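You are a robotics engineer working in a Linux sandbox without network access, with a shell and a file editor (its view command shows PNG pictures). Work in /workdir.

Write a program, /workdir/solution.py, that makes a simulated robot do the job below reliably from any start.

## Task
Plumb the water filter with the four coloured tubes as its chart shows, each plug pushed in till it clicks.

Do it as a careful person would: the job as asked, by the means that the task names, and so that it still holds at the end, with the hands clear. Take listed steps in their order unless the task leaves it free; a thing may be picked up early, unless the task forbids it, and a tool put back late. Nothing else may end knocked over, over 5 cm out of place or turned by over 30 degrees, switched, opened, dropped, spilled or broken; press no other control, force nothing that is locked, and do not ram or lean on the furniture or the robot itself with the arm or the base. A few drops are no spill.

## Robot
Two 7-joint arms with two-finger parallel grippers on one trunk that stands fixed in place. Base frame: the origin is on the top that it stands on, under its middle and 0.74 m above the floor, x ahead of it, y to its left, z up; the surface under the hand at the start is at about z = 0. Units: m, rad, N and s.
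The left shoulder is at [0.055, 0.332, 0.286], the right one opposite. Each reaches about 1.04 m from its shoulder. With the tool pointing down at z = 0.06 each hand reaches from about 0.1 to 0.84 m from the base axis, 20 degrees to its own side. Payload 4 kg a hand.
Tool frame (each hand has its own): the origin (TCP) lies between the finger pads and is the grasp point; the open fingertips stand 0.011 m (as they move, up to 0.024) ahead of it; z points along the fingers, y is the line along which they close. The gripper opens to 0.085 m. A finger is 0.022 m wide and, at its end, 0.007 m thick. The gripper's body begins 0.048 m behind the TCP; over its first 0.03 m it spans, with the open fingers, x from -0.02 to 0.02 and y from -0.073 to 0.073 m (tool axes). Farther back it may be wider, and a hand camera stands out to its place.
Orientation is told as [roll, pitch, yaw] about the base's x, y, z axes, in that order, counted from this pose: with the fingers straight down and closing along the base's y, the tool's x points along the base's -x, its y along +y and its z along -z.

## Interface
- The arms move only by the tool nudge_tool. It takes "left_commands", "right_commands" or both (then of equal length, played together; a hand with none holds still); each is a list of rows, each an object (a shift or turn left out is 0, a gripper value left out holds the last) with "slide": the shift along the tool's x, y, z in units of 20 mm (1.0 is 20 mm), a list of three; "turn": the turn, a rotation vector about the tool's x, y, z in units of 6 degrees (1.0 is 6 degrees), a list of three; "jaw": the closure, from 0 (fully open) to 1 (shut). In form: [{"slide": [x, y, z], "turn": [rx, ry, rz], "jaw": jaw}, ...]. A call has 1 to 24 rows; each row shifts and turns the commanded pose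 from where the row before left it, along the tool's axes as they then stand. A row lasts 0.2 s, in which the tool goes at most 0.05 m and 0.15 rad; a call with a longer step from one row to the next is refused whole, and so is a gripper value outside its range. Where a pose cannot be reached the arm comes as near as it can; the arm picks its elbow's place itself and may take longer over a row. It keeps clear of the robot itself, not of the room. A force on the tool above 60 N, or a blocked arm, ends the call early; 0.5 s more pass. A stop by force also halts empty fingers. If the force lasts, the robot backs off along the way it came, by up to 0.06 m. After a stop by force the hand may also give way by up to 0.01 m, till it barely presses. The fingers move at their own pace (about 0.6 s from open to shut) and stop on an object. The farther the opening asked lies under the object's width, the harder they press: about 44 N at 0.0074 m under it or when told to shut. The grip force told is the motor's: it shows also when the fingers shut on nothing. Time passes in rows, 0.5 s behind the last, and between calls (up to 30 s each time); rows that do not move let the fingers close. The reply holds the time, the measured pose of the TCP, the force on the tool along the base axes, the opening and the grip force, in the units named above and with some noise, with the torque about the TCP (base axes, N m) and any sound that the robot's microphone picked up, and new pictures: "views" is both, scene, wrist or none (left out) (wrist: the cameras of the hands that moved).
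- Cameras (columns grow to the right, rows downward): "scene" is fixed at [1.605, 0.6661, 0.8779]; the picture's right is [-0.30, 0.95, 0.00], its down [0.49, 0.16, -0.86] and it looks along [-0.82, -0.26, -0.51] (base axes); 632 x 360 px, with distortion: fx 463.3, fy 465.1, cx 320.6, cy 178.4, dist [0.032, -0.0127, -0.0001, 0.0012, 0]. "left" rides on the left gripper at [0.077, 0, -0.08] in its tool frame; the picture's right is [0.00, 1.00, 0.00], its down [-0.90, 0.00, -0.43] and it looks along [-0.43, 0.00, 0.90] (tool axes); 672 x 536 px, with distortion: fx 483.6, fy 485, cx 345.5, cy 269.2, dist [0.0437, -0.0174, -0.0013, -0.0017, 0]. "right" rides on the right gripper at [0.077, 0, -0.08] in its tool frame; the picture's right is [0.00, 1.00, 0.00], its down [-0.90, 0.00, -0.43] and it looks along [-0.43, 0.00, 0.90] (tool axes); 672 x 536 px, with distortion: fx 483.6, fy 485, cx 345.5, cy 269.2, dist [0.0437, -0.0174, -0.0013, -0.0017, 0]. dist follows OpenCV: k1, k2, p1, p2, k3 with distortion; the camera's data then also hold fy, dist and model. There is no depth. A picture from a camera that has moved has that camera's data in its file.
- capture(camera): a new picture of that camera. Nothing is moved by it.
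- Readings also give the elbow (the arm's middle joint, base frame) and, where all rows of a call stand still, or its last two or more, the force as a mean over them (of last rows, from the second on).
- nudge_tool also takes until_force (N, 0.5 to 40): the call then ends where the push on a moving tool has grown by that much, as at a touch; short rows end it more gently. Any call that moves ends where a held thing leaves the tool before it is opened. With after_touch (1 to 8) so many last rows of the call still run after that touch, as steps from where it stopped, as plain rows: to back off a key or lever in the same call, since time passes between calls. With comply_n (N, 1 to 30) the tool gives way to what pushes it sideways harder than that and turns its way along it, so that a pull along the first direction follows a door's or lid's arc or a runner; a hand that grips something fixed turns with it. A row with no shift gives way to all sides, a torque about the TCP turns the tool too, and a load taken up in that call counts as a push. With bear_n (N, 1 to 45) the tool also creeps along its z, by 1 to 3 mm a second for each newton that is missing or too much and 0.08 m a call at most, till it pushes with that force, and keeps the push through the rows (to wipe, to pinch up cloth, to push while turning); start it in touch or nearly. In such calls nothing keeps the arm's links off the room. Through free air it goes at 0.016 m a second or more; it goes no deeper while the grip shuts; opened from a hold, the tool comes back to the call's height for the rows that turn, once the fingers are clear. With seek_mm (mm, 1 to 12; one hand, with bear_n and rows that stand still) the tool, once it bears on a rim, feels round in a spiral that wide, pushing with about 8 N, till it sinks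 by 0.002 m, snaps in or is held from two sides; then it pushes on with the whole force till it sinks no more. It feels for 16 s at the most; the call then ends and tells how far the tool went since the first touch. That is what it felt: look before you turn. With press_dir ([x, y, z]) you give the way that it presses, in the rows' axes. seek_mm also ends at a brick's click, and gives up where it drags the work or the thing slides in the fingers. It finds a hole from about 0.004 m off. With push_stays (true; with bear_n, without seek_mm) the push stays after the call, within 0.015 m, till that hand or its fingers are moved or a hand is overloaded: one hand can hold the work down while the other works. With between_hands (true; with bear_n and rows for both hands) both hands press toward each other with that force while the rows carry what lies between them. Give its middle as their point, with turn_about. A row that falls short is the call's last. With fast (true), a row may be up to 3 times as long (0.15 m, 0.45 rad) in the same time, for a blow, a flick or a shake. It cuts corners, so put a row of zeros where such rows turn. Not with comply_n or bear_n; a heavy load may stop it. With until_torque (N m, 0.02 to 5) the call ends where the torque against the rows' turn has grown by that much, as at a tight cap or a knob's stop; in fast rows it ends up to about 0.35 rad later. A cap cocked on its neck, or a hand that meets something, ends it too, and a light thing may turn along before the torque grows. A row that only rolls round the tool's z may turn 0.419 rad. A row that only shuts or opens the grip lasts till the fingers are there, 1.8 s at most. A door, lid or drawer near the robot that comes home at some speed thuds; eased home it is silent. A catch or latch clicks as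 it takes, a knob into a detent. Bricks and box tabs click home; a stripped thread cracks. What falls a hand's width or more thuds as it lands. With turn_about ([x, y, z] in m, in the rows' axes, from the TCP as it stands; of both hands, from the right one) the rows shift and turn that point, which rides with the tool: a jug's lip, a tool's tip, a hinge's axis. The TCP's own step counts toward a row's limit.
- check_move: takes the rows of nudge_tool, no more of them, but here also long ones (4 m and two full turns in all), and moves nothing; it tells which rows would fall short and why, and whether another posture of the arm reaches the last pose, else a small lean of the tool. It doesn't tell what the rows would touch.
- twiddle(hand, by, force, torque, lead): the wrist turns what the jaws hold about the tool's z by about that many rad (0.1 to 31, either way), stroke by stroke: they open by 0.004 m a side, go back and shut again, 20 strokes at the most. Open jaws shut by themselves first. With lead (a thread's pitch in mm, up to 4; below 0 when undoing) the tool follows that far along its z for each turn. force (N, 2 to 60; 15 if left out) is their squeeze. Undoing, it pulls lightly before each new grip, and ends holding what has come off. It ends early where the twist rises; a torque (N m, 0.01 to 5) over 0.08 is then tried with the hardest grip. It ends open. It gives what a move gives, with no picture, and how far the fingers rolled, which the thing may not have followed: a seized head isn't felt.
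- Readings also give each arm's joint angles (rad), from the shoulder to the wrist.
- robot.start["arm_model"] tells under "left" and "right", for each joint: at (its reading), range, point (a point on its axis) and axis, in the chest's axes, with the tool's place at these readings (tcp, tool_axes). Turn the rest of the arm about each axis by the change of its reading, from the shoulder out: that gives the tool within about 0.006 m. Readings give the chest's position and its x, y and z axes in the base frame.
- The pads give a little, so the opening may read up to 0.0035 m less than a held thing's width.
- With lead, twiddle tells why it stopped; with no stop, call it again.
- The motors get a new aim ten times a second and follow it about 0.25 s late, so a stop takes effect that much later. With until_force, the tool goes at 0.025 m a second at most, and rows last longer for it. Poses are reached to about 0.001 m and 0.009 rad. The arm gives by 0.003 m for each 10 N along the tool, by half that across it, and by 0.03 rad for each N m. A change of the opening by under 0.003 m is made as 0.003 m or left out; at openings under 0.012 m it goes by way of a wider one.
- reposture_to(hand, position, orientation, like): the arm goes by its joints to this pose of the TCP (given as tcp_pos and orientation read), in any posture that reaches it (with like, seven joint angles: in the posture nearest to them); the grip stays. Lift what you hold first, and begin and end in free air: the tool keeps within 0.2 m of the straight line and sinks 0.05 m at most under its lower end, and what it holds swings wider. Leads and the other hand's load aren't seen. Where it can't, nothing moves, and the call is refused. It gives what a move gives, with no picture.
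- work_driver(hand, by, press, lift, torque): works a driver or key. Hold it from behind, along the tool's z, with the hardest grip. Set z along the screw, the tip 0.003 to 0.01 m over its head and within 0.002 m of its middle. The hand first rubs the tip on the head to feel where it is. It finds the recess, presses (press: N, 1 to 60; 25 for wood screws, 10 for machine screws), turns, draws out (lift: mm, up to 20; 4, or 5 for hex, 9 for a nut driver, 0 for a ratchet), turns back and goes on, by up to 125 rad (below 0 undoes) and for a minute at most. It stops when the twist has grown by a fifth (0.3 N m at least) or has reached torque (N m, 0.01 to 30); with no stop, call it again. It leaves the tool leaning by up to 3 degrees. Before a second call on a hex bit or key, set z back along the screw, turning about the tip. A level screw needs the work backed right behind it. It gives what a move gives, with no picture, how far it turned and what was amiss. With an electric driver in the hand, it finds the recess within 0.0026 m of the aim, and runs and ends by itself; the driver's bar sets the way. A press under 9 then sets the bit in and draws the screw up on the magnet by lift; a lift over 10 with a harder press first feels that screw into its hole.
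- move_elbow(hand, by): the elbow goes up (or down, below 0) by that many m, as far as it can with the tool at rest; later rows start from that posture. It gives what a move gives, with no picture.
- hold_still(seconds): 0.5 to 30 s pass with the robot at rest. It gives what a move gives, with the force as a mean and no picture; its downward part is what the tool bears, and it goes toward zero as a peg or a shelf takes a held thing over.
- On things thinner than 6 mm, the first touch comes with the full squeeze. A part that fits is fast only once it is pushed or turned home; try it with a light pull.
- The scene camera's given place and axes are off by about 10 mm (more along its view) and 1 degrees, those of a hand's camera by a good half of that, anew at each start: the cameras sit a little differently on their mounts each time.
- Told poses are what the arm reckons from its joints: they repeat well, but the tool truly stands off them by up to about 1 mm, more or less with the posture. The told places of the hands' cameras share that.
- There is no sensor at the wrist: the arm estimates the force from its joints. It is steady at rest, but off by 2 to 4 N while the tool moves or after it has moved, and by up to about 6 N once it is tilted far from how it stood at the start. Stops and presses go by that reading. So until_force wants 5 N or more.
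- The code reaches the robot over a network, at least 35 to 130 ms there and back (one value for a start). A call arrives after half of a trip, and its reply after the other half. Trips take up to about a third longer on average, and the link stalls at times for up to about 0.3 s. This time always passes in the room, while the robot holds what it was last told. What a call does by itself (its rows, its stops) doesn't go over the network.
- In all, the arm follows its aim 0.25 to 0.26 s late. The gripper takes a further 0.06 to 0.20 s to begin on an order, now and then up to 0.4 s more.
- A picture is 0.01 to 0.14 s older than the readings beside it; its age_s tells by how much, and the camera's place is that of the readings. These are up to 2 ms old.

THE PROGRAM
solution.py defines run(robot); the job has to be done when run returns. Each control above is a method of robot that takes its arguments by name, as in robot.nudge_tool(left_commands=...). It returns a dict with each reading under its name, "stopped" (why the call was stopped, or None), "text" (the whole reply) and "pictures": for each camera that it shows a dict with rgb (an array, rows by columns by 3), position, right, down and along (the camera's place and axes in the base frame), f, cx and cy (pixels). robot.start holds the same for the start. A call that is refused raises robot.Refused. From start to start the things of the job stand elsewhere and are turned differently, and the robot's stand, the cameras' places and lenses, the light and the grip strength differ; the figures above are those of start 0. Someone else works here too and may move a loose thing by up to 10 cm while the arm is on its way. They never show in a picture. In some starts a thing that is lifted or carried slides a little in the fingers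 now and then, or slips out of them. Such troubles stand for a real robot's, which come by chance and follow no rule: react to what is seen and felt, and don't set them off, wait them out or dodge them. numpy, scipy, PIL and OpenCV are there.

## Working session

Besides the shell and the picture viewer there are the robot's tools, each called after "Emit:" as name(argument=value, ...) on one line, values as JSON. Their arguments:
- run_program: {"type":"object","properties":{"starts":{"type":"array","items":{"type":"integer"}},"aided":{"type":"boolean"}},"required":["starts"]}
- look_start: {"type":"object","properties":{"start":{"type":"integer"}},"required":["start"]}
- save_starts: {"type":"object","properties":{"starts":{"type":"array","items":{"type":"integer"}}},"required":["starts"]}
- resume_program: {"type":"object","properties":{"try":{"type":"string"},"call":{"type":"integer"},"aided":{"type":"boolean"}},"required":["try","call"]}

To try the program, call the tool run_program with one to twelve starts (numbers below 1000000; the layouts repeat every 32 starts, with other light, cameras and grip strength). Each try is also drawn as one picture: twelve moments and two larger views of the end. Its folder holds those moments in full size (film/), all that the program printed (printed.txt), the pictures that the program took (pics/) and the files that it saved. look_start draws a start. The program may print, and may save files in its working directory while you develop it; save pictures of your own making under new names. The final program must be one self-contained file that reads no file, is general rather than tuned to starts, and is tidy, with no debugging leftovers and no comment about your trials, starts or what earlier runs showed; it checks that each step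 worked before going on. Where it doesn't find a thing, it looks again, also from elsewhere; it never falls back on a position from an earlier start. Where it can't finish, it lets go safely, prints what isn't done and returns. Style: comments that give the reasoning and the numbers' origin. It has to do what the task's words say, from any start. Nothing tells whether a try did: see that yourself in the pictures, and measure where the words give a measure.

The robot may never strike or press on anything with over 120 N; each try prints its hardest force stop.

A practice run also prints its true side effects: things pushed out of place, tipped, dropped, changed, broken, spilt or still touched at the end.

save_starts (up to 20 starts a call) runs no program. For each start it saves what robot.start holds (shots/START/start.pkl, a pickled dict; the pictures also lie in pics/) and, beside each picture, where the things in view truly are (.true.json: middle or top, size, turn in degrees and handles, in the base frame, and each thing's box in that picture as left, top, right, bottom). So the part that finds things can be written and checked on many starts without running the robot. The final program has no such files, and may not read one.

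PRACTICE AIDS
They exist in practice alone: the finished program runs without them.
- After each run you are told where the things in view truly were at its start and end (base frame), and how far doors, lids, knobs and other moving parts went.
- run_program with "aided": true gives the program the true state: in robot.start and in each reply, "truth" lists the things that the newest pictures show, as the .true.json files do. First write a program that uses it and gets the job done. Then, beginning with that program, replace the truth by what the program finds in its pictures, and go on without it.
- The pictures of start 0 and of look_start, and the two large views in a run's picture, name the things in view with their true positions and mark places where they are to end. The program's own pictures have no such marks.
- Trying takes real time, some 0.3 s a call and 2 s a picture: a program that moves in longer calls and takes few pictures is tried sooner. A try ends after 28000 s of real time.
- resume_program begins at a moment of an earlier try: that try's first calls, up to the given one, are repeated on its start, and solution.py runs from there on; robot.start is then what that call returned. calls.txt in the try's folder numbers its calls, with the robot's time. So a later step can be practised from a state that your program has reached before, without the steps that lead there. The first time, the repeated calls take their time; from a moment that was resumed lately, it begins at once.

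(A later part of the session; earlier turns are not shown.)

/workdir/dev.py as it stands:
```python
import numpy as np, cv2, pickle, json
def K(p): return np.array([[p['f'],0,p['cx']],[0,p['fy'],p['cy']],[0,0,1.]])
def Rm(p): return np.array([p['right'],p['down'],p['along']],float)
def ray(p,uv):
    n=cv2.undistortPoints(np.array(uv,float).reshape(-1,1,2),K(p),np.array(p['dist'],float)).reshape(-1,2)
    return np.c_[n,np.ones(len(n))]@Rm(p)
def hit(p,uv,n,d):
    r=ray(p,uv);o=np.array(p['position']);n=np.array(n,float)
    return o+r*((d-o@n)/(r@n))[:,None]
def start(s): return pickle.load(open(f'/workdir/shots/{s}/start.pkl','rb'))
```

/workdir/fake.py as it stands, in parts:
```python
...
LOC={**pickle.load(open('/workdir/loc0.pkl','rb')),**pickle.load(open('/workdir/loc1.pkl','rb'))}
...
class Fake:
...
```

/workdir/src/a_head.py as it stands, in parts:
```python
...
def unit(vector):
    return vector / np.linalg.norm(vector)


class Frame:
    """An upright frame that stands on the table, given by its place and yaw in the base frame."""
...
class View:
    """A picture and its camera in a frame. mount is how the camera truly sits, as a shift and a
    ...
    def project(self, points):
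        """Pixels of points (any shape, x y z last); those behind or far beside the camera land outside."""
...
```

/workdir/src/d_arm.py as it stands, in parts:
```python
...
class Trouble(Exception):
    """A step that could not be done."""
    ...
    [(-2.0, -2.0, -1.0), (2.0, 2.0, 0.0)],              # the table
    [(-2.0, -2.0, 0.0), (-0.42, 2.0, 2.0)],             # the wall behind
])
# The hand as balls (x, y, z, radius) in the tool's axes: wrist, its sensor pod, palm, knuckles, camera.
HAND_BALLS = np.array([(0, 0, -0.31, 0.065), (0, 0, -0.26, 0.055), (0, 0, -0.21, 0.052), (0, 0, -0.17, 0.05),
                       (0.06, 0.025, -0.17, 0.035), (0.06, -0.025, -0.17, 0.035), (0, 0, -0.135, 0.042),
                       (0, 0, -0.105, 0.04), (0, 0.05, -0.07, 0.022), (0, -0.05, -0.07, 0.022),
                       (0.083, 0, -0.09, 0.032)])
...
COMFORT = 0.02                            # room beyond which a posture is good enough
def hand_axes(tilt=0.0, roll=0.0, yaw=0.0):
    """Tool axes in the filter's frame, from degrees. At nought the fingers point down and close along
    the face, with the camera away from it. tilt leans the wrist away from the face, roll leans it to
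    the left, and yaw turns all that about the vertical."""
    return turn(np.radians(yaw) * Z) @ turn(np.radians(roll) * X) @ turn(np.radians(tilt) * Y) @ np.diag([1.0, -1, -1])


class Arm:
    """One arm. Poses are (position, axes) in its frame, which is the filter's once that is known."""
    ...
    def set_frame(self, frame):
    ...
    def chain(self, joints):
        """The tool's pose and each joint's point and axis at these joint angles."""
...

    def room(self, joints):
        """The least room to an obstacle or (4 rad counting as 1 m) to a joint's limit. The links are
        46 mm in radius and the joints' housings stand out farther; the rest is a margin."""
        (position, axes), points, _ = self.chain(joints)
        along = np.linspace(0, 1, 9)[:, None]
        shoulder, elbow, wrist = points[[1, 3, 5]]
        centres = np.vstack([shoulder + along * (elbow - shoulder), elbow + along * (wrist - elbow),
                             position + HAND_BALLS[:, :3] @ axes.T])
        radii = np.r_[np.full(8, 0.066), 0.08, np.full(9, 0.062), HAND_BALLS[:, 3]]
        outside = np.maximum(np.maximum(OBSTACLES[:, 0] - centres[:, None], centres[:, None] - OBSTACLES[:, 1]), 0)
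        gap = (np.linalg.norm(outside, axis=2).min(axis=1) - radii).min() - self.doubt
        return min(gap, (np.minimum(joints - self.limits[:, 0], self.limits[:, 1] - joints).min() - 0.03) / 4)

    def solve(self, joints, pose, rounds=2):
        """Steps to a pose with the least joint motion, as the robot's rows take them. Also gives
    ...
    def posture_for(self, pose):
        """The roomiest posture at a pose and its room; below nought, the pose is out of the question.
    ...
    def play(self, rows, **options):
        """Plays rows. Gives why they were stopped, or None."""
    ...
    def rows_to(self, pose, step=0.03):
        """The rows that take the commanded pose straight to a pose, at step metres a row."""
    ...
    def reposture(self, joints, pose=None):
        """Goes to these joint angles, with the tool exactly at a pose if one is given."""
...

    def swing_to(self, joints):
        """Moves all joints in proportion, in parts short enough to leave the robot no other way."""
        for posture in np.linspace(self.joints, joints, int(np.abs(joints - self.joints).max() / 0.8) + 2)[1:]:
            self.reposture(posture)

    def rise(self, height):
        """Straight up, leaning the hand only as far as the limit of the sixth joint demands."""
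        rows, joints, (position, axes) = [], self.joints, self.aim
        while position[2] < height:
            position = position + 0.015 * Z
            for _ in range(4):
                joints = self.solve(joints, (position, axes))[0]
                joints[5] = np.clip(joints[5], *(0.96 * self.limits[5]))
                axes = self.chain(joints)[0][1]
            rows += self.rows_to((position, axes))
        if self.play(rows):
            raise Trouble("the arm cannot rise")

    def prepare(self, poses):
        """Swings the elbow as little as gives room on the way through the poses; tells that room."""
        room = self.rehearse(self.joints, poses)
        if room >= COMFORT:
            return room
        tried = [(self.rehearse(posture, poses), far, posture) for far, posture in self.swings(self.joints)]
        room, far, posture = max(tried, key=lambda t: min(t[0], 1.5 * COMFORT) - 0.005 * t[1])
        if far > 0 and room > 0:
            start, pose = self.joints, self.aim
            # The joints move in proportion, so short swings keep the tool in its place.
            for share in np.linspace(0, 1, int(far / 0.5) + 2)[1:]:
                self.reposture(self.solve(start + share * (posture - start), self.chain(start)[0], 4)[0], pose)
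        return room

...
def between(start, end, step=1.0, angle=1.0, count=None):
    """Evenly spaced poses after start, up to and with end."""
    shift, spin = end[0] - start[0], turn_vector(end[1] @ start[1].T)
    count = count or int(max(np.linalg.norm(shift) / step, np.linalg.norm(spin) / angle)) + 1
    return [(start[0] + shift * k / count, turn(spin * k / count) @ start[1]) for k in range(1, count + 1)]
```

View /workdir/v/a.png

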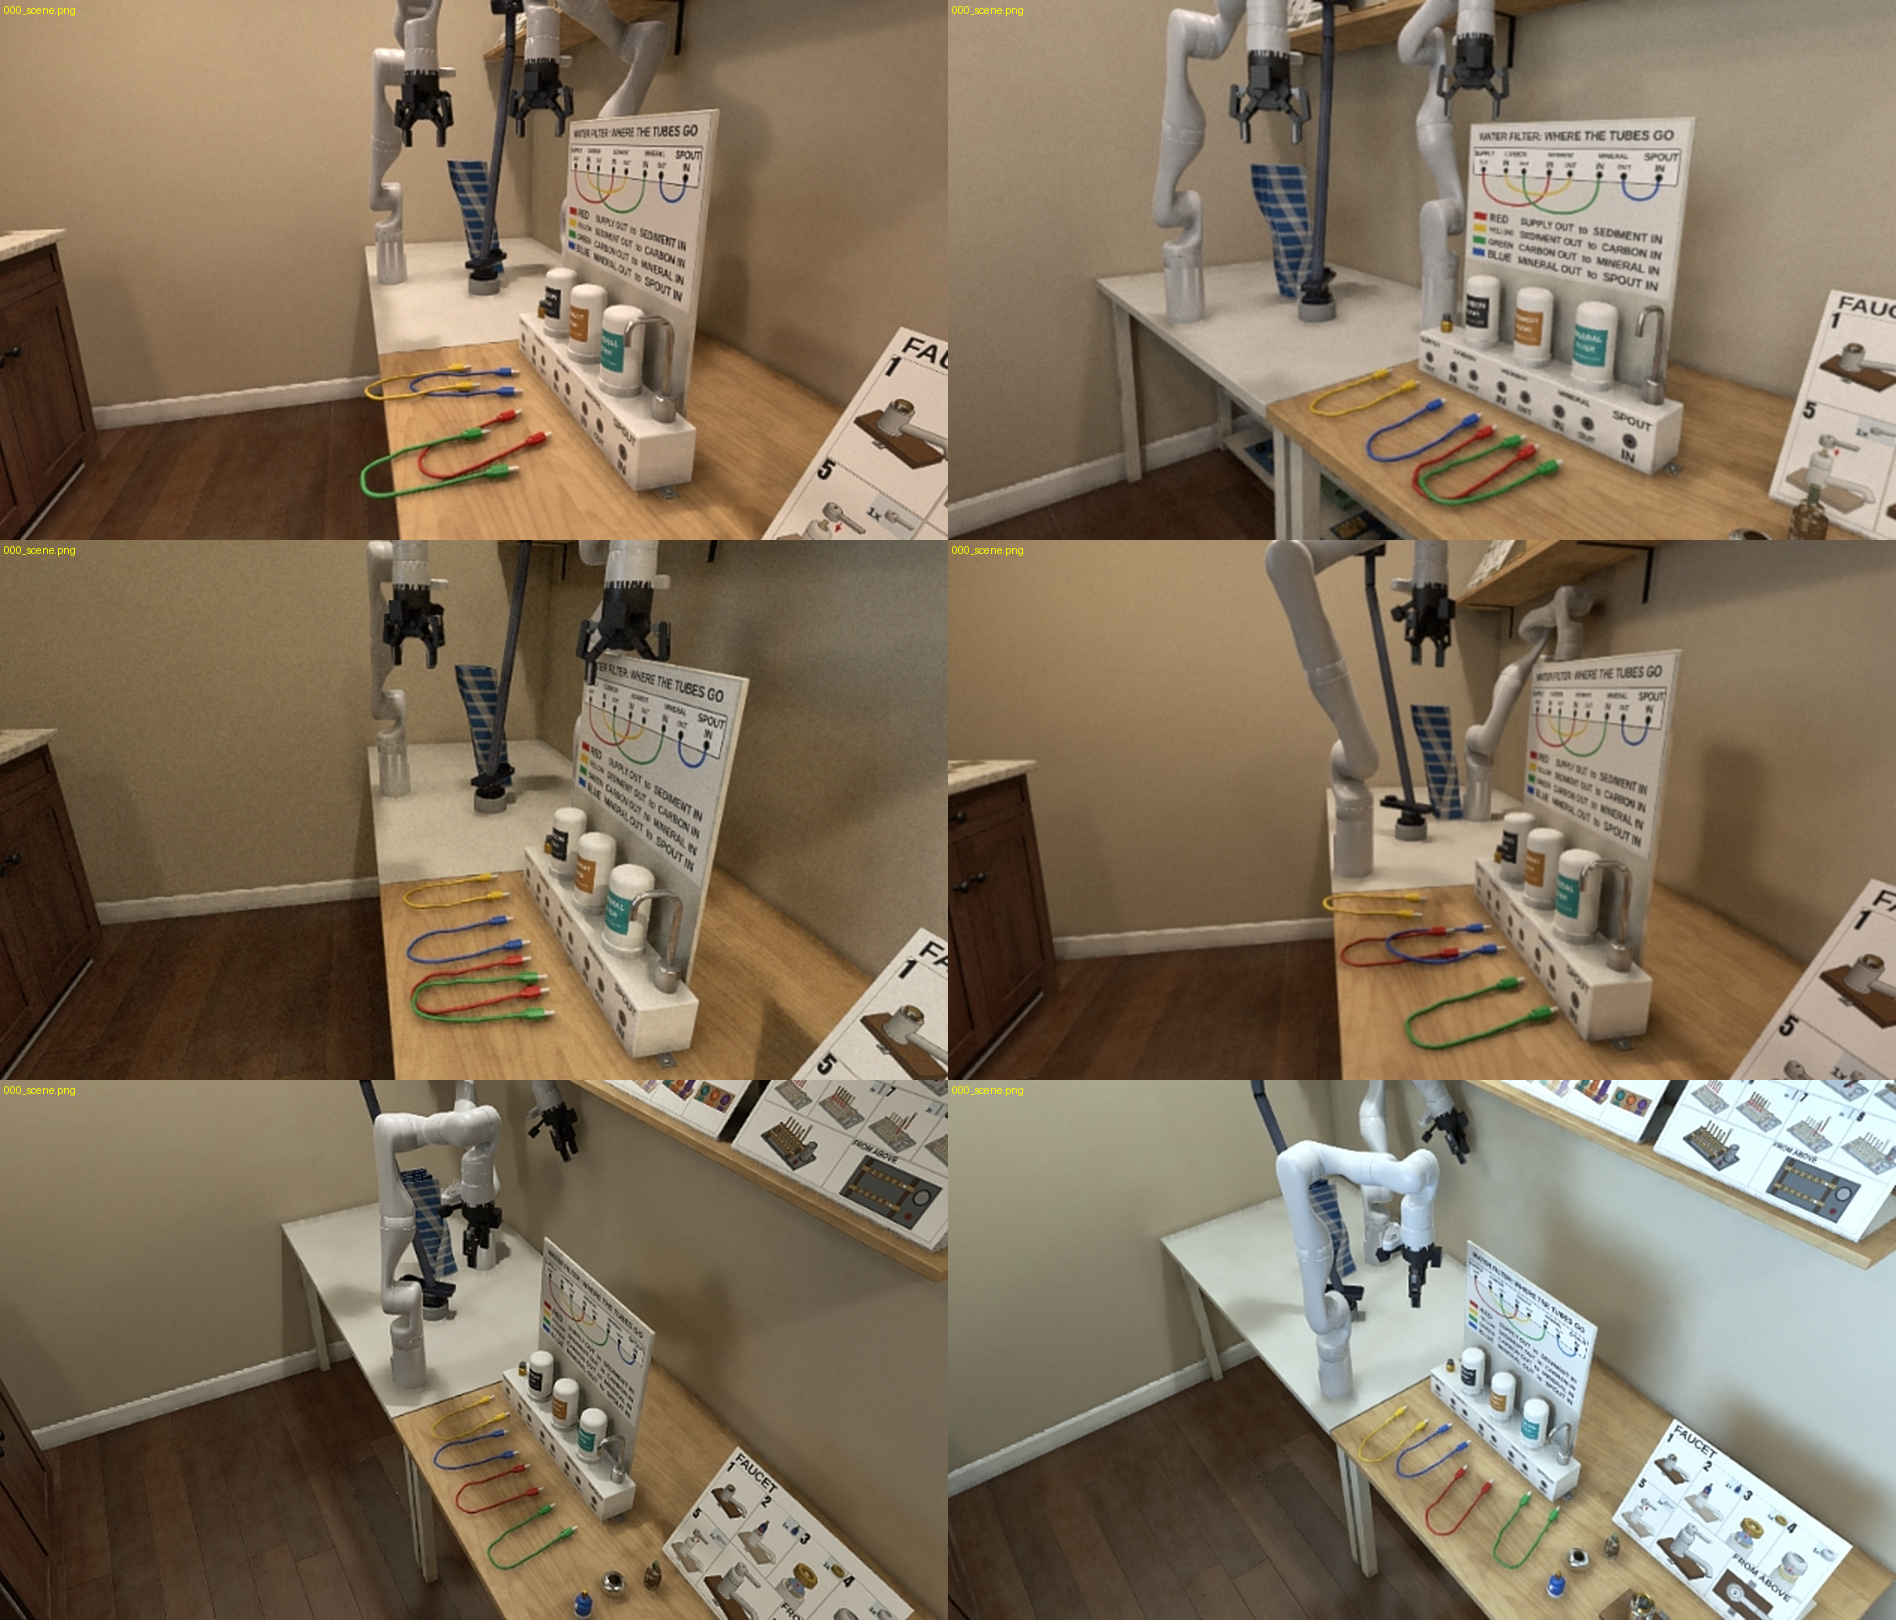

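```bash
cd /workdir && python3 - <<'E'
from fake import *
import cv2
obs={29:[(400,3.3),(626.7,134.7)],58:[(354.7,5.3),(613.3,125.3)],10:[(339.3,40),(398,1.3)],19:[(228,25.3),(328,0)],15:[(323,35),(340,23)]}
A=[];b=[]
for n,pp in obs.items():
    v=View(start(n)['pictures']['scene'],Frame(*LOC[n]))
    for p in pp:
        r=v.ray(p);nn=unit(np.array([-r[2],r[0]]));A.append(nn);b.append(nn@v.position[[0,2]])
x=np.linalg.lstsq(np.array(A),np.array(b),rcond=None)[0];print(x,np.array(A)@x-b)
ims=[]
for n in (15,19,51,10,29,58):
    v=View(start(n)['pictures']['scene'],Frame(*LOC[n]));im=cv2.resize(v.rgb,None,fx=1.5,fy=1.5)
    for (xx,zz),c in (((x[0],x[1]),(255,0,0)),((-0.48,x[1]),(0,255,0)),((-0.48,0),(0,0,255))):
        cv2.polylines(im,[(1.5*v.project(np.array([[xx,y,zz] for y in np.linspace(-1.0,0.3,10)]))).astype(np.int32)],False,c,1)
    ims.append(im[:400,300:])
cv2.imwrite('v/a.png',np.vstack([np.hstack(ims[:3]),np.hstack(ims[3:])])[...,::-1])
E
```

```text
[-0.223  0.814] [ 0.021  0.001 -0.014 -0.008 -0.003 -0.011  0.017 -0.017  0.004  0.009]
```

View /workdir/v/a.png

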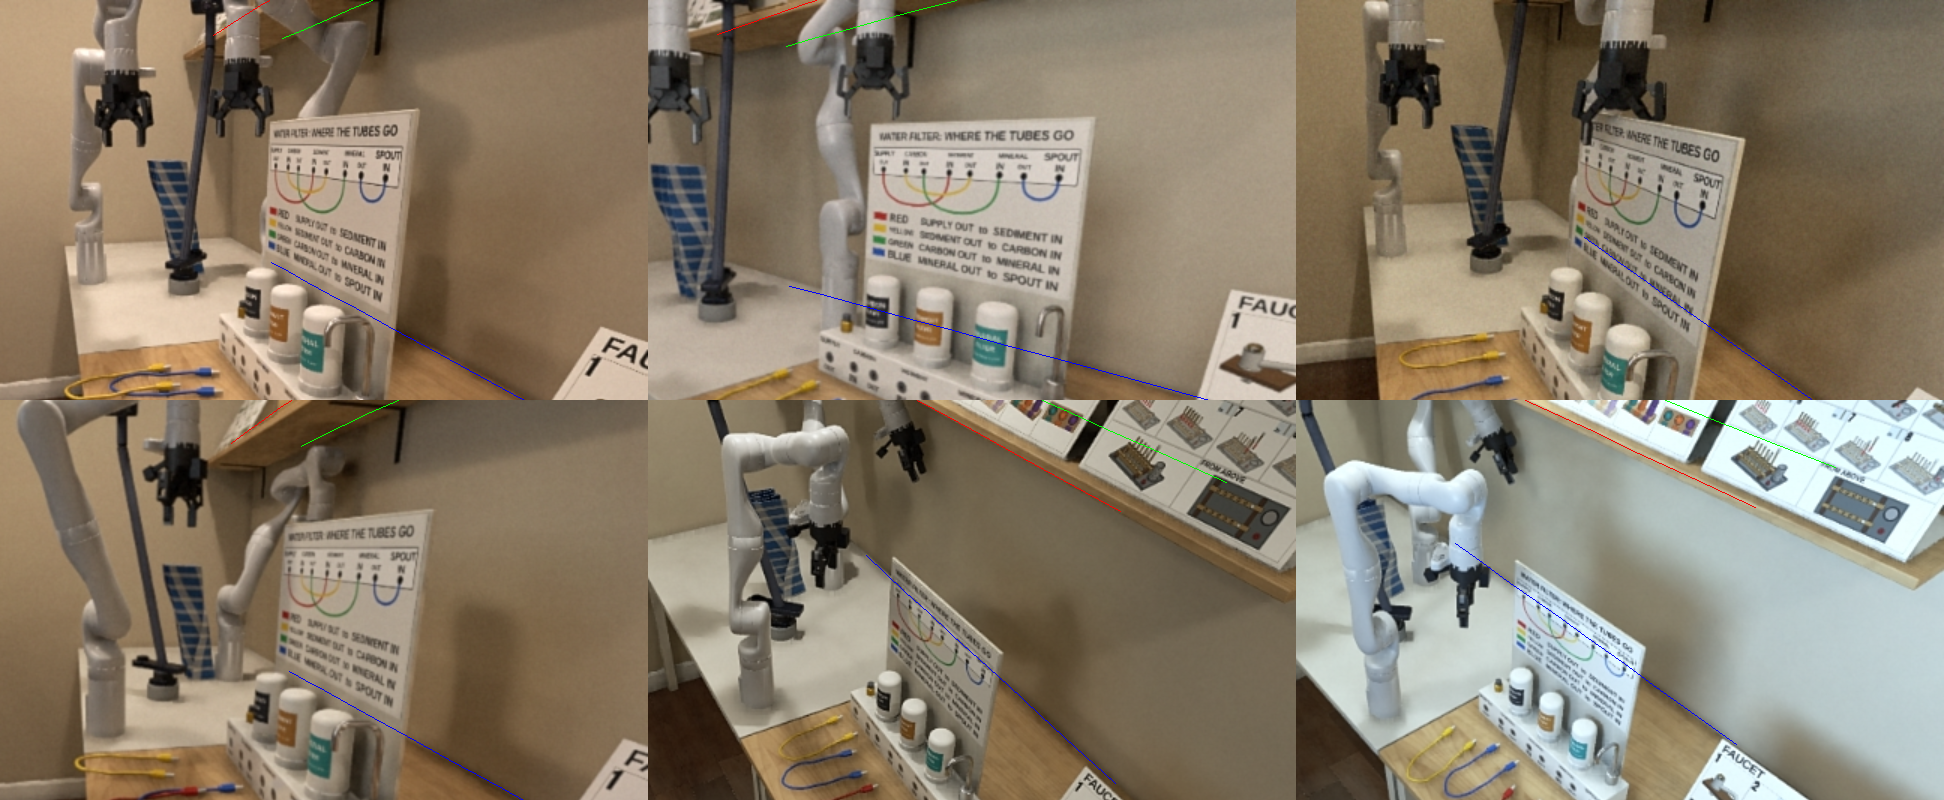

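```bash
cd /workdir && python3 - <<'E'
s=open('src/d_arm.py').read()
s=s.replace("""    [(-2.0, -2.0, 0.0), (-0.42, 2.0, 2.0)],             # the wall behind
""","""    [(-2.0, -2.0, 0.0), (-0.45, 2.0, 2.0)],             # the wall behind
    [(-2.0, -2.0, 0.81), (-0.22, 2.0, 2.0)],            # the shelf on it
""")
old=s[s.index("    def rise(self, height):"):s.index("    def prepare(self, poses):")]
new='''    def glide(self, places):
        """Takes the TCP straight through these places, leaning the hand only as far as the limit of
        the sixth joint demands."""
        rows, joints = [], self.joints
        for place in places:
            axes = self.aim[1]
            for position, _ in between(self.aim, (place, axes), 0.015):
                for _ in range(4):
                    joints = self.solve(joints, (position, axes))[0]
                    joints[5] = np.clip(joints[5], *(0.975 * self.limits[5]))
                    axes = self.chain(joints)[0][1]
                rows += self.rows_to((position, axes))
        stopped = self.play(rows)
        if stopped:
            raise Trouble(stopped)

'''
s=s.replace(old,new)
open('src/d_arm.py','w').write(s)
E
cat > t_go.py <<'E'
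from fake import *
for n in sorted(LOC):
    r=Fake(n); side='left' if r.frame.origin[1]>0 else 'right'
    a=Arm(r,side); a.set_frame(Frame(*LOC[n])); r0=r.f[side].room(a.joints)
    x,y,z=a.pose[0]
    if x<0.1:
        if x<-0.02 and y>-0.295: a.glide([np.array([x,y,0.535]),np.array([0.1,min(y,-0.15),0.535])])
        else: a.glide([np.array([0.1,y-0.02,z])])
    a.doubt=0.03
    out=[]
    for pose in [(np.array([0.14,-0.15,0.33]),hand_axes(20,0,-25))]:
        q,room=a.posture_for(pose)
        if q is None: out.append('none'); continue
        path=[a.room(t) for t in np.linspace(a.joints,q,25)]
        out.append('%.3f path %.3f %s'%(room,min(path[1:]),q.round(1)))
    print(n,side[0],'%.3f %.3f'%(r0,min(r.log or [9])),a.pose[1][:,2].round(2),a.joints.round(1),*out)
E
python3 t_go.py
```

```text
0 l 0.007 -0.007 [ 0.05  0.09 -0.99] [-0.5  0.2 -1.   1.   0.2  2.  -3.1] 0.036 path 0.007 [0.4 0.4 0.1 1.3 0.2 1.6 0.9]
1 l 0.028 -0.007 [ 0.03  0.08 -1.  ] [-0.4  0.2 -0.9  1.   0.2  2.  -3.1] 0.078 path 0.010 [0.3 0.5 0.1 1.2 0.2 1.6 1. ]
2 l 0.010 -0.007 [ 0.02  0.14 -0.99] [ 0.5  0.3  0.5  0.8 -0.   2.  -3.1] 0.036 path 0.013 [0.4 0.5 0.1 1.2 0.2 1.7 0.9]
3 l 0.021 -0.007 [ 0.08  0.11 -0.99] [-2.  -0.3 -1.7  0.9 -0.4  2.  -3. ] 0.043 path -0.029 [0.4 0.5 0.1 1.2 0.2 1.7 0.9]
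4 l 0.011 -0.007 [ 0.07  0.11 -0.99] [-0.3  0.2 -0.8  1.   0.3  1.9 -3.1] 0.052 path 0.006 [0.4 0.5 0.1 1.2 0.2 1.7 0.9]
5 l 0.024 0.023 [ 0.  0. -1.] [ 0.9  0.   0.4  1.3 -0.   1.8  2.6] 0.064 path -0.002 [0.4 0.5 0.1 1.2 0.2 1.7 1. ]
6 l 0.011 0.015 [ 0.  0. -1.] [ 1.2  0.1  0.7  1.2 -0.   1.9  2.7] 0.059 path 0.002 [0.4 0.5 0.1 1.2 0.2 1.7 1. ]
7 l 0.022 -0.007 [ 0.05  0.13 -0.99] [-2.  -0.4 -1.7  0.9 -0.3  2.  -3.1] 0.048 path -0.031 [0.4 0.5 0.1 1.1 0.2 1.7 0.9]
8 r 0.010 0.005 [-0.09  0.01 -1.  ] [ 1.1 -0.5  0.3  1.5  0.2  2.   2.4] 0.125 path 0.013 [-1.1 -0.2 -0.1  2.  -0.4  1.2 -1.7]
9 l 0.009 0.022 [ 0.  0. -1.] [ 1.4  0.1  0.9  1.3 -0.1  1.8  2.7] 0.060 path 0.000 [0.3 0.5 0.1 1.2 0.2 1.7 1. ]
10 r -0.001 9.000 [ 0.  0. -1.] [ 1.3 -0.4  0.5  1.4  0.2  2.   2.5] 0.125 path 0.008 [-0.9 -0.2 -0.1  2.  -0.4  1.2 -2. ]
11 l 0.026 -0.007 [ 0.08  0.1  -0.99] [-0.2  0.2 -0.7  0.9  0.2  1.9 -3.1] 0.054 path 0.008 [0.4 0.5 0.1 1.1 0.2 1.7 0.9]
12 r 0.005 0.005 [-0.01  0.04 -1.  ] [-1.2 -0.3 -0.5  1.4 -0.2  2.  -2.5] 0.128 path 0.013 [-1.1 -0.2 -0.1  2.  -0.4  1.3 -1.7]
13 l 0.021 0.023 [ 0.  0. -1.] [ 0.9  0.1  0.5  1.3 -0.   1.8  2.7] 0.047 path 0.000 [0.4 0.5 0.1 1.1 0.2 1.7 0.9]
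14 r 0.026 9.000 [ 0.  0. -1.] [-1.4 -0.3 -0.8  1.4 -0.2  1.9 -2.7] 0.126 path 0.034 [-0.9 -0.2 -0.1  2.  -0.4  1.2 -1.9]
15 l 0.010 0.010 [ 0.  0. -1.] [ 0.9  0.1  0.4  1.2 -0.   1.8  2.6] 0.038 path 0.001 [0.4 0.5 0.1 1.2 0.2 1.7 0.9]
16 r 0.060 9.000 [-0.  0. -1.] [-0.6 -0.1 -0.2  1.4 -0.   1.8 -2.7] 0.117 path 0.066 [-0.8 -0.2 -0.1  2.  -0.3  1.2 -2. ]
17 l 0.004 0.007 [ 0. -0. -1.] [ 1.1  0.1  0.7  1.2 -0.1  1.9  2.7] 0.050 path 0.006 [0.4 0.5 0.1 1.1 0.2 1.7 0.9]
18 l 0.000 -0.007 [ 0.06  0.09 -0.99] [-0.1  0.2 -0.7  0.9  0.2  2.  -3.1] 0.050 path 0.010 [0.4 0.5 0.1 1.2 0.2 1.7 0.9]
19 l -0.011 -0.018 [ 0.05  0.09 -0.99] [-0.1  0.2 -0.7  0.9  0.2  2.  -3.1] 0.066 path 0.010 [0.4 0.5 0.1 1.1 0.2 1.7 1. ]
20 l 0.005 -0.007 [ 0.04  0.09 -0.99] [ 0.3  0.3  0.3  0.8 -0.   2.  -3.1] 0.038 path 0.009 [0.4 0.5 0.1 1.2 0.2 1.7 0.9]
21 r 0.059 9.000 [ 0.  0. -1.] [-0.8 -0.1 -0.3  1.4 -0.   1.8 -2.7] 0.119 path 0.065 [-1.1 -0.2 -0.1  2.  -0.4  1.3 -1.7]
22 r 0.043 9.000 [-0.  0. -1.] [-0.2 -0.   0.1  1.4  0.   1.8 -2.9] 0.129 path 0.052 [-0.9 -0.2 -0.1  2.  -0.4  1.2 -1.9]
23 l -0.007 -0.001 [ 0. -0. -1.] [ 0.8  0.1  0.3  1.1 -0.   1.9  2.6] 0.042 path 0.005 [0.4 0.5 0.1 1.1 0.2 1.7 0.9]
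24 l 0.007 0.020 [ 0.  0. -1.] [ 0.9  0.   0.4  1.3 -0.   1.8  2.6] 0.046 path -0.002 [0.4 0.5 0.1 1.2 0.2 1.7 0.9]
25 r 0.000 0.005 [-0.04  0.   -1.  ] [ 1.3 -0.4  0.4  1.5  0.2  2.   2.4] 0.124 path 0.014 [-0.9 -0.2 -0.1  2.  -0.4  1.2 -1.9]
26 r 0.059 9.000 [ 0.  0. -1.] [-0.6 -0.1 -0.2  1.4 -0.   1.8 -2.7] 0.124 path 0.064 [-1.1 -0.2 -0.1  2.  -0.4  1.2 -1.8]
27 l 0.004 0.008 [ 0.  0. -1.] [ 1.1  0.1  0.7  1.1 -0.1  1.9  2.7] 0.065 path 0.006 [0.4 0.5 0.1 1.2 0.2 1.7 1. ]
28 l 0.018 0.024 [ 0. -0. -1.] [ 1.2  0.1  0.8  1.3 -0.1  1.8  2.7] 0.043 path 0.000 [0.4 0.5 0.1 1.2 0.2 1.7 0.9]
29 r 0.025 0.018 [-0.  0. -1.] [-1.3 -0.3 -0.6  1.5 -0.2  1.9 -2.5] 0.131 path 0.026 [-1.  -0.1 -0.1  2.  -0.4  1.2 -1.8]
30 l 0.007 -0.007 [ 0.05  0.13 -0.99] [ 0.5  0.4  0.7  0.7 -0.2  2.  -3.1] 0.057 path 0.010 [0.4 0.6 0.1 1.1 0.2 1.7 1. ]
31 l 0.021 0.023 [ 0.  0. -1.] [ 1.2  0.   0.7  1.3 -0.   1.8  2.6] 0.048 path -0.002 [0.4 0.5 0.1 1.2 0.2 1.7 0.9]
32 l -0.001 0.003 [ 0.02  0.01 -1.  ] [ 0.9  0.1  0.4  1.  -0.   2.   2.6] 0.059 path 0.006 [0.4 0.5 0.1 1.1 0.2 1.7 1. ]
33 l 0.015 -0.007 [ 0.05  0.09 -1.  ] [-0.3  0.2 -0.9  1.   0.2  2.  -3.1] 0.054 path 0.008 [0.4 0.5 0.1 1.3 0.2 1.6 0.9]
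34 l 0.025 -0.010 [ 0.07  0.08 -0.99] [-0.1  0.2 -0.6  0.9  0.2  2.  -3.1] 0.056 path 0.010 [0.4 0.5 0.1 1.1 0.2 1.7 1. ]
35 l -0.000 -0.007 [ 0.03  0.13 -0.99] [-1.9 -0.3 -1.7  1.  -0.3  2.  -3. ] 0.080 path -0.014 [0.3 0.5 0.1 1.1 0.2 1.7 1. ]
36 l 0.013 -0.007 [ 0.04  0.11 -0.99] [-2.  -0.3 -1.7  1.  -0.3  2.  -3. ] 0.047 path -0.011 [0.4 0.5 0.1 1.2 0.2 1.7 0.9]
37 l -0.003 -0.001 [ 0.  0. -1.] [ 0.9  0.1  0.4  1.1 -0.   1.9  2.6] 0.071 path 0.004 [0.3 0.5 0.1 1.2 0.2 1.7 1. ]
38 l 0.006 -0.007 [ 0.04  0.09 -1.  ] [ 0.3  0.3  0.2  0.8 -0.   2.  -3.1] 0.045 path 0.009 [0.4 0.5 0.1 1.2 0.2 1.7 0.9]
39 l 0.014 -0.016 [ 0.16 -0.   -0.99] [ 1.7 -0.1  1.1  1.2  0.1  1.9  2.6] 0.033 path -0.006 [0.4 0.4 0.1 1.3 0.2 1.6 0.9]
40 r 0.058 0.055 [-0.  0. -1.] [-0.4 -0.1 -0.   1.4 -0.   1.8 -2.8] 0.135 path 0.065 [-1.  -0.1 -0.1  2.  -0.4  1.2 -1.8]
41 l 0.016 -0.007 [ 0.07  0.09 -0.99] [-0.3  0.2 -0.8  1.   0.2  1.9 -3.1] 0.061 path 0.007 [0.4 0.5 0.1 1.2 0.2 1.7 1. ]
42 r -0.005 0.005 [-0.11  0.01 -0.99] [ 1.2 -0.4  0.4  1.4  0.2  2.   2.4] 0.140 path 0.014 [-0.9 -0.1 -0.1  1.9 -0.4  1.2 -1.9]
43 l 0.014 -0.007 [ 0.05  0.09 -0.99] [ 0.3  0.3  0.3  0.8 -0.   2.  -3.1] 0.036 path 0.009 [0.4 0.5 0.1 1.2 0.2 1.7 0.9]
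44 r 0.007 0.005 [-0.18  0.01 -0.98] [ 1.1 -0.6  0.2  1.6  0.2  2.   2.4] 0.122 path 0.012 [-1.2 -0.2 -0.1  2.  -0.4  1.3 -1.6]
45 l 0.021 -0.007 [ 0.05  0.07 -1.  ] [-0.2  0.2 -0.8  0.9  0.2  2.  -3.1] 0.050 path 0.010 [0.4 0.5 0.1 1.2 0.2 1.7 0.9]
46 r 0.052 9.000 [ 0.  0. -1.] [-0.3 -0.   0.   1.4  0.   1.8 -2.8] 0.127 path 0.062 [-0.9 -0.2 -0.1  2.  -0.4  1.2 -1.9]
47 l -0.002 0.002 [ 0.02  0.01 -1.  ] [ 1.   0.1  0.6  1.  -0.1  2.   2.7] 0.057 path 0.008 [0.4 0.5 0.1 1.1 0.2 1.7 1. ]
48 r 0.058 9.000 [ 0.  0. -1.] [-0.9 -0.1 -0.3  1.4 -0.   1.8 -2.6] 0.123 path 0.065 [-0.8 -0.2 -0.1  2.  -0.3  1.1 -2. ]
49 l 0.002 0.006 [-0. -0. -1.] [ 1.2  0.1  0.8  1.1 -0.1  1.9  2.7] 0.043 path 0.005 [0.4 0.5 0.1 1.2 0.2 1.7 0.9]
50 l 0.015 -0.007 [ 0.05  0.08 -1.  ] [-0.3  0.2 -0.8  1.   0.2  2.  -3.1] 0.053 path 0.009 [0.4 0.5 0.1 1.2 0.2 1.7 0.9]
51 l 0.012 -0.007 [ 0.04  0.11 -0.99] [ 0.3  0.3  0.4  0.8 -0.1  2.  -3.1] 0.067 path 0.010 [0.4 0.5 0.1 1.2 0.2 1.7 1. ]
52 l 0.014 -0.007 [ 0.03  0.07 -1.  ] [-0.4  0.2 -0.9  1.   0.2  2.  -3.1] 0.056 path 0.011 [0.4 0.4 0.1 1.3 0.2 1.6 0.9]
53 r 0.042 0.023 [-0. -0. -1.] [ 1.3 -0.5  0.7  1.6  0.3  1.9  2.6] 0.129 path 0.030 [-1.  -0.2 -0.1  2.  -0.4  1.2 -1.8]
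54 r 0.046 9.000 [-0. -0. -1.] [-1.3 -0.3 -0.8  1.5 -0.2  1.8 -2.7] 0.131 path 0.053 [-0.8 -0.1 -0.1  2.  -0.3  1.1 -2. ]
55 l 0.026 -0.008 [ 0.06  0.08 -0.99] [-0.2  0.2 -0.7  0.9  0.2  2.  -3.1] 0.060 path 0.009 [0.4 0.5 0.1 1.2 0.2 1.7 1. ]
56 l 0.029 -0.007 [ 0.08  0.09 -0.99] [-0.   0.2 -0.6  0.9  0.2  1.9 -3.1] 0.054 path 0.010 [0.4 0.6 0.1 1.  0.2 1.7 1. ]
57 r 0.008 9.000 [ 0.  0. -1.] [-1.2 -0.3 -0.6  1.4 -0.2  2.  -2.6] 0.119 path 0.016 [-0.9 -0.2 -0.1  2.  -0.4  1.2 -1.9]
58 r 0.059 9.000 [-0. -0. -1.] [-0.6 -0.1 -0.1  1.4 -0.   1.8 -2.7] 0.125 path 0.064 [-1.  -0.2 -0.1  2.  -0.4  1.2 -1.8]
59 l 0.013 -0.007 [ 0.09  0.09 -0.99] [ 0.2  0.3  0.   0.7  0.   2.  -3.1] 0.044 path 0.011 [0.4 0.6 0.1 1.  0.2 1.7 0.9]
60 l 0.013 -0.007 [ 0.06  0.08 -1.  ] [ 0.1  0.3  0.   0.8  0.   2.  -3.1] 0.058 path 0.010 [0.4 0.5 0.1 1.1 0.2 1.7 1. ]
61 r 0.048 0.049 [-0.  0. -1.] [-0.2 -0.1  0.1  1.5  0.   1.8 -2.8] 0.124 path 0.062 [-1.  -0.2 -0.1  2.  -0.4  1.2 -1.8]
62 l 0.032 -0.007 [ 0.07  0.14 -0.99] [-2.1 -0.4 -1.8  0.9 -0.4  2.  -3.1] 0.053 path -0.057 [0.4 0.6 0.1 1.  0.2 1.7 1. ]
63 l 0.017 -0.007 [ 0.07  0.08 -0.99] [ 0.1  0.3  0.   0.8  0.   2.  -3.1] 0.055 path 0.010 [0.4 0.5 0.1 1.1 0.2 1.7 0.9]
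65 l 0.007 0.012 [ 0.  0. -1.] [ 1.1  0.1  0.7  1.2 -0.1  1.9  2.7] 0.071 path 0.005 [0.3 0.5 0.1 1.1 0.2 1.7 1. ]
75 l 0.017 0.022 [-0. -0. -1.] [ 0.9  0.1  0.5  1.2 -0.1  1.8  2.7] 0.050 path 0.003 [0.4 0.6 0.1 1.  0.2 1.7 0.9]
77 l 0.014 -0.007 [ 0.06  0.08 -1.  ] [ 0.1  0.3 -0.   0.8  0.   2.  -3.1] 0.066 path 0.010 [0.4 0.5 0.1 1.1 0.2 1.7 1. ]
91 l 0.003 -0.019 [ 0.04  0.1  -0.99] [ 0.3  0.3  0.3  0.8 -0.1  2.  -3.1] 0.059 path 0.010 [0.4 0.5 0.1 1.2 0.2 1.7 1. ]
97 l 0.014 -0.007 [ 0.08  0.08 -0.99] [-0.1  0.2 -0.7  0.9  0.2  2.  -3.1] 0.057 path 0.010 [0.3 0.6 0.1 1.1 0.2 1.7 1. ]
107 l 0.012 0.021 [ 0.  0. -1.] [ 1.   0.   0.5  1.4 -0.   1.8  2.6] 0.065 path -0.002 [0.4 0.5 0.1 1.2 0.2 1.7 1. ]
109 l 0.026 0.005 [ 0.05  0.14 -0.99] [-1.9 -0.4 -1.6  1.  -0.4  2.  -3. ] 0.071 path -0.022 [0.3 0.5 0.1 1.1 0.2 1.7 1. ]
123 l 0.022 -0.007 [ 0.04  0.08 -1.  ] [-0.4  0.2 -0.9  1.   0.2  2.  -3.1] 0.057 path 0.009 [0.4 0.4 0.1 1.3 0.2 1.6 0.9]
```

```bash
cd /workdir && python3 - <<'E'
s=open('src/d_arm.py').read()
old=s[s.index("    def swing_to(self, joints):"):s.index("    def prepare(self, poses):")]
new='''    def swing_to(self, goal):
        """Goes to a posture by the joints, through one posture on the way that a random search moves
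        till there is room all along. The parts are short, which leaves the robot no other way."""
        def way(via, step):
            return [posture for a, b in ((self.joints, via), (via, goal))
                    for posture in np.linspace(a, b, int(np.abs(b - a).max() / step) + 2)[1:]]

        def rooms(via):
            return np.array([self.room(posture, fingers=True) for posture in way(via, 0.15)])

        random = np.random.default_rng(0)
        via = (self.joints + goal) / 2
        lack = np.sum(np.minimum(rooms(via) - COMFORT, 0) ** 2)
        for _ in range(200):
            if lack < 1e-4:
                break
            trial = via + 0.25 * random.normal(size=7)
            trial_lack = np.sum(np.minimum(rooms(trial) - COMFORT, 0) ** 2)
            if trial_lack < lack:
                via, lack = trial, trial_lack
        if rooms(via).min() < min(0, self.room(self.joints, fingers=True)) - 0.01:
            raise Trouble("no clear way for the arm")
        for posture in way(via, 0.8):
            self.reposture(posture)

    def glide(self, places):
        """Takes the TCP straight through these places, turning the hand only as far as the limits of
        the last two joints demand."""
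        rows, joints, most = [], self.joints, self.limits[5:, 1] - (0.06, 0.2)
        for place in places:
            axes = self.aim[1]
            for position, _ in between(self.aim, (place, axes), 0.015):
                for _ in range(4):
                    joints = self.solve(joints, (position, axes))[0]
                    joints[5:] = np.clip(joints[5:], -most, most)
                    axes = self.chain(joints)[0][1]
                rows += self.rows_to((position, axes))
        stopped = self.play(rows)
        if stopped:
            raise Trouble(stopped)

'''
s=s.replace(old,new)
s=s.replace("def room(self, joints):","def room(self, joints, fingers=False):")
s=s.replace("""position + HAND_BALLS[:, :3] @ axes.T])
        radii = np.r_[np.full(8, 0.066), 0.08, np.full(9, 0.062), HAND_BALLS[:, 3]]""","""position + HAND_BALLS[:, :3] @ axes.T, position])
        radii = np.r_[np.full(8, 0.066), 0.08, np.full(9, 0.062), HAND_BALLS[:, 3], 0.06 if fingers else -1]""")
open('src/d_arm.py','w').write(s)
E
cat > t_go.py <<'E'
from fake import *
for n in sorted(LOC):
    t=time.time()
    r=Fake(n); side='left' if r.frame.origin[1]>0 else 'right'
    a=Arm(r,side); a.set_frame(Frame(*LOC[n])); r0=r.f[side].room(a.joints)
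    x,y,z=a.pose[0]
    if x<0.0:
        if y>-0.295: a.glide([np.array([x,y,0.535]),np.array([0.1,min(y,-0.15),0.535])])
        else: a.glide([np.array([0.1,y-0.02,z])])
    a.doubt=0.03;m=min(r.log or [9]);r.log=[];q0=a.joints
    q,room=a.posture_for((np.array([0.14,-0.15,0.33]),hand_axes(20,0,-25)))
    try: a.swing_to(q)
    except Trouble as e: print(e)
    print(n,side[0],'%.3f %.3f'%(r0,m),q0.round(1),'%.3f'%min(r.log or [9]),r.reposts,'%.1f'%(time.time()-t))
E
python3 t_go.py
```

```text
0 l 0.007 0.007 [-0.6  0.2 -1.3  1.   0.4  2.  -2.8] 0.010 6 0.1
1 l 0.028 0.007 [-0.5  0.2 -1.1  1.   0.3  2.  -2.8] 0.009 6 0.1
2 l 0.010 0.010 [ 0.4  0.3  0.4  0.8 -0.   2.  -2.9] 0.011 6 0.1
3 l 0.021 -0.007 [-0.3  0.3 -1.   0.9  0.4  2.  -3.1] -0.007 6 0.1
4 l 0.011 0.007 [-0.5  0.3 -1.3  1.   0.4  2.  -2.8] 0.011 6 0.1
5 l 0.024 0.023 [ 0.9  0.   0.4  1.3 -0.   1.8  2.6] 0.026 3 0.1
6 l 0.011 0.015 [ 1.2  0.1  0.7  1.2 -0.   1.9  2.7] 0.028 3 0.1
7 l 0.022 0.007 [-2.  -0.3 -1.8  0.9 -0.3  2.  -2.8] 0.010 6 0.9
8 r 0.010 9.000 [ 1.1 -0.3  0.5  1.4  0.2  2.   2.6] 0.010 7 0.0
9 l 0.009 0.022 [ 1.4  0.1  0.9  1.3 -0.1  1.8  2.7] 0.028 4 0.1
10 r -0.001 9.000 [ 1.3 -0.4  0.5  1.4  0.2  2.   2.5] -0.001 6 0.1
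11 l 0.026 0.007 [-0.4  0.3 -1.3  0.9  0.5  2.  -2.8] 0.009 6 0.1
12 r 0.005 9.000 [-1.2 -0.3 -0.6  1.4 -0.1  2.  -2.6] 0.005 2 0.0
13 l 0.021 0.023 [ 0.9  0.1  0.5  1.3 -0.   1.8  2.7] 0.030 3 0.1
14 r 0.026 9.000 [-1.4 -0.3 -0.8  1.4 -0.2  1.9 -2.7] 0.026 2 0.0
15 l 0.010 0.010 [ 0.9  0.1  0.4  1.2 -0.   1.8  2.6] 0.029 3 0.1
16 r 0.060 9.000 [-0.6 -0.1 -0.2  1.4 -0.   1.8 -2.7] 0.060 2 0.0
17 l 0.004 0.007 [ 1.1  0.1  0.7  1.2 -0.1  1.9  2.7] 0.032 3 0.1
18 l 0.000 -0.004 [-0.3  0.3 -1.   0.9  0.3  2.  -2.8] 0.009 6 0.1
19 l -0.011 -0.018 [-0.3  0.2 -1.   0.9  0.3  2.  -2.8] 0.010 6 0.1
20 l 0.005 0.008 [ 0.3  0.3  0.1  0.8  0.   2.  -2.9] 0.008 6 0.1
21 r 0.059 9.000 [-0.8 -0.1 -0.3  1.4 -0.   1.8 -2.7] 0.059 2 0.0
22 r 0.043 9.000 [-0.2 -0.   0.1  1.4  0.   1.8 -2.9] 0.043 2 0.0
23 l -0.007 -0.001 [ 0.8  0.1  0.3  1.1 -0.   1.9  2.6] 0.025 3 0.0
24 l 0.007 0.020 [ 0.9  0.   0.4  1.3 -0.   1.8  2.6] 0.024 3 0.1
25 r 0.000 9.000 [ 1.3 -0.4  0.5  1.4  0.2  2.   2.5] 0.000 6 0.1
26 r 0.059 9.000 [-0.6 -0.1 -0.2  1.4 -0.   1.8 -2.7] 0.059 2 0.0
27 l 0.004 0.008 [ 1.1  0.1  0.7  1.1 -0.1  1.9  2.7] 0.020 4 0.0
28 l 0.018 0.024 [ 1.2  0.1  0.8  1.3 -0.1  1.8  2.7] 0.029 4 0.1
29 r 0.025 9.000 [-1.3 -0.3 -0.8  1.4 -0.2  1.9 -2.6] 0.025 2 0.0
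30 l 0.007 0.008 [ 0.4  0.3  0.6  0.7 -0.2  2.  -2.9] 0.010 6 0.1
31 l 0.021 0.023 [ 1.2  0.   0.7  1.3 -0.   1.8  2.6] 0.025 4 0.1
32 l -0.001 0.002 [ 0.9  0.1  0.4  1.1 -0.   2.   2.6] 0.014 3 0.0
33 l 0.015 0.007 [-0.5  0.2 -1.2  1.   0.3  2.  -2.8] 0.010 6 0.1
34 l 0.025 -0.010 [-0.3  0.3 -1.   0.9  0.3  2.  -2.8] 0.009 6 0.1
35 l -0.000 0.007 [-1.9 -0.3 -1.7  1.  -0.3  2.  -2.9] 0.011 6 0.9
36 l 0.013 0.007 [-2.  -0.3 -1.8  1.  -0.3  2.  -2.8] 0.011 6 0.9
37 l -0.003 -0.002 [ 0.9  0.1  0.4  1.1 -0.   1.9  2.6] 0.021 3 0.1
38 l 0.006 0.008 [ 0.2  0.3  0.2  0.8  0.   2.  -2.9] 0.008 6 0.1
39 l 0.014 -0.018 [ 1.7 -0.1  1.1  1.2  0.1  1.8  2.6] 0.024 4 0.6
40 r 0.058 9.000 [-0.4 -0.  -0.   1.4 -0.   1.8 -2.8] 0.058 2 0.0
41 l 0.016 0.007 [-0.4  0.3 -1.2  1.   0.4  2.  -2.8] 0.009 6 0.1
42 r -0.005 9.000 [ 1.2 -0.3  0.5  1.4  0.2  2.   2.5] -0.005 6 0.1
43 l 0.014 0.008 [ 0.3  0.3  0.2  0.8 -0.   2.  -2.9] 0.008 6 0.1
44 r 0.007 9.000 [ 1.2 -0.3  0.5  1.4  0.2  2.   2.6] 0.007 7 0.0
45 l 0.021 0.004 [-0.4  0.2 -1.1  1.   0.3  2.  -2.8] 0.009 6 0.1
46 r 0.052 9.000 [-0.3 -0.   0.   1.4  0.   1.8 -2.8] 0.052 2 0.0
47 l -0.002 0.001 [ 1.   0.1  0.6  1.1 -0.1  2.   2.7] 0.013 3 0.0
48 r 0.058 9.000 [-0.9 -0.1 -0.3  1.4 -0.   1.8 -2.6] 0.058 2 0.0
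49 l 0.002 0.006 [ 1.2  0.1  0.8  1.1 -0.1  1.9  2.7] 0.020 3 0.0
50 l 0.015 0.007 [-0.4  0.2 -1.1  1.   0.3  2.  -2.8] 0.009 6 0.1
51 l 0.012 0.008 [ 0.3  0.3  0.3  0.8 -0.1  2.  -2.9] 0.009 6 0.1
52 l 0.014 0.007 [-0.4  0.2 -0.9  1.   0.2  2.  -2.8] 0.009 6 0.1
53 r 0.042 9.000 [ 1.4 -0.4  0.9  1.5  0.3  1.8  2.7] 0.042 6 0.0
54 r 0.046 9.000 [-1.3 -0.3 -0.8  1.5 -0.2  1.8 -2.7] 0.046 2 0.0
55 l 0.026 -0.008 [-0.3  0.3 -1.   0.9  0.3  2.  -2.8] 0.009 6 0.1
56 l 0.029 -0.004 [-0.3  0.3 -1.1  0.9  0.4  2.  -2.8] 0.009 6 0.1
57 r 0.008 9.000 [-1.2 -0.3 -0.6  1.4 -0.2  2.  -2.6] 0.008 2 0.0
58 r 0.059 9.000 [-0.6 -0.1 -0.1  1.4 -0.   1.8 -2.7] 0.059 2 0.0
59 l 0.013 -0.001 [ 0.1  0.3 -0.2  0.7  0.1  2.  -2.9] 0.009 6 0.1
60 l 0.013 0.002 [ 0.1  0.3 -0.1  0.8  0.1  2.  -2.9] 0.009 6 0.1
61 r 0.048 9.000 [-0.2 -0.   0.1  1.4  0.   1.8 -2.8] 0.048 2 0.0
62 l 0.032 -0.007 [-0.1  0.3 -0.8  0.9  0.4  2.  -3.1] -0.007 6 0.1
63 l 0.017 -0.002 [ 0.   0.3 -0.2  0.8  0.1  2.  -2.9] 0.009 6 0.1
65 l 0.007 0.012 [ 1.1  0.1  0.7  1.2 -0.1  1.9  2.7] 0.025 3 0.0
75 l 0.017 0.022 [ 0.9  0.1  0.5  1.2 -0.1  1.8  2.7] 0.036 3 0.1
77 l 0.014 -0.001 [ 0.   0.3 -0.2  0.8  0.1  2.  -2.9] 0.009 6 0.1
91 l 0.003 -0.019 [ 0.2  0.3  0.3  0.8 -0.   2.  -2.9] 0.009 6 0.1
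97 l 0.014 0.007 [-0.3  0.3 -1.1  0.9  0.4  2.  -2.8] 0.009 6 0.1
107 l 0.012 0.021 [ 1.   0.   0.5  1.4 -0.   1.8  2.6] 0.019 3 0.1
109 l 0.026 0.007 [-1.9 -0.4 -1.6  1.  -0.4  2.  -2.9] 0.010 6 0.8
123 l 0.022 0.006 [-0.5  0.2 -1.1  1.   0.3  2.  -2.8] 0.010 6 0.1
```

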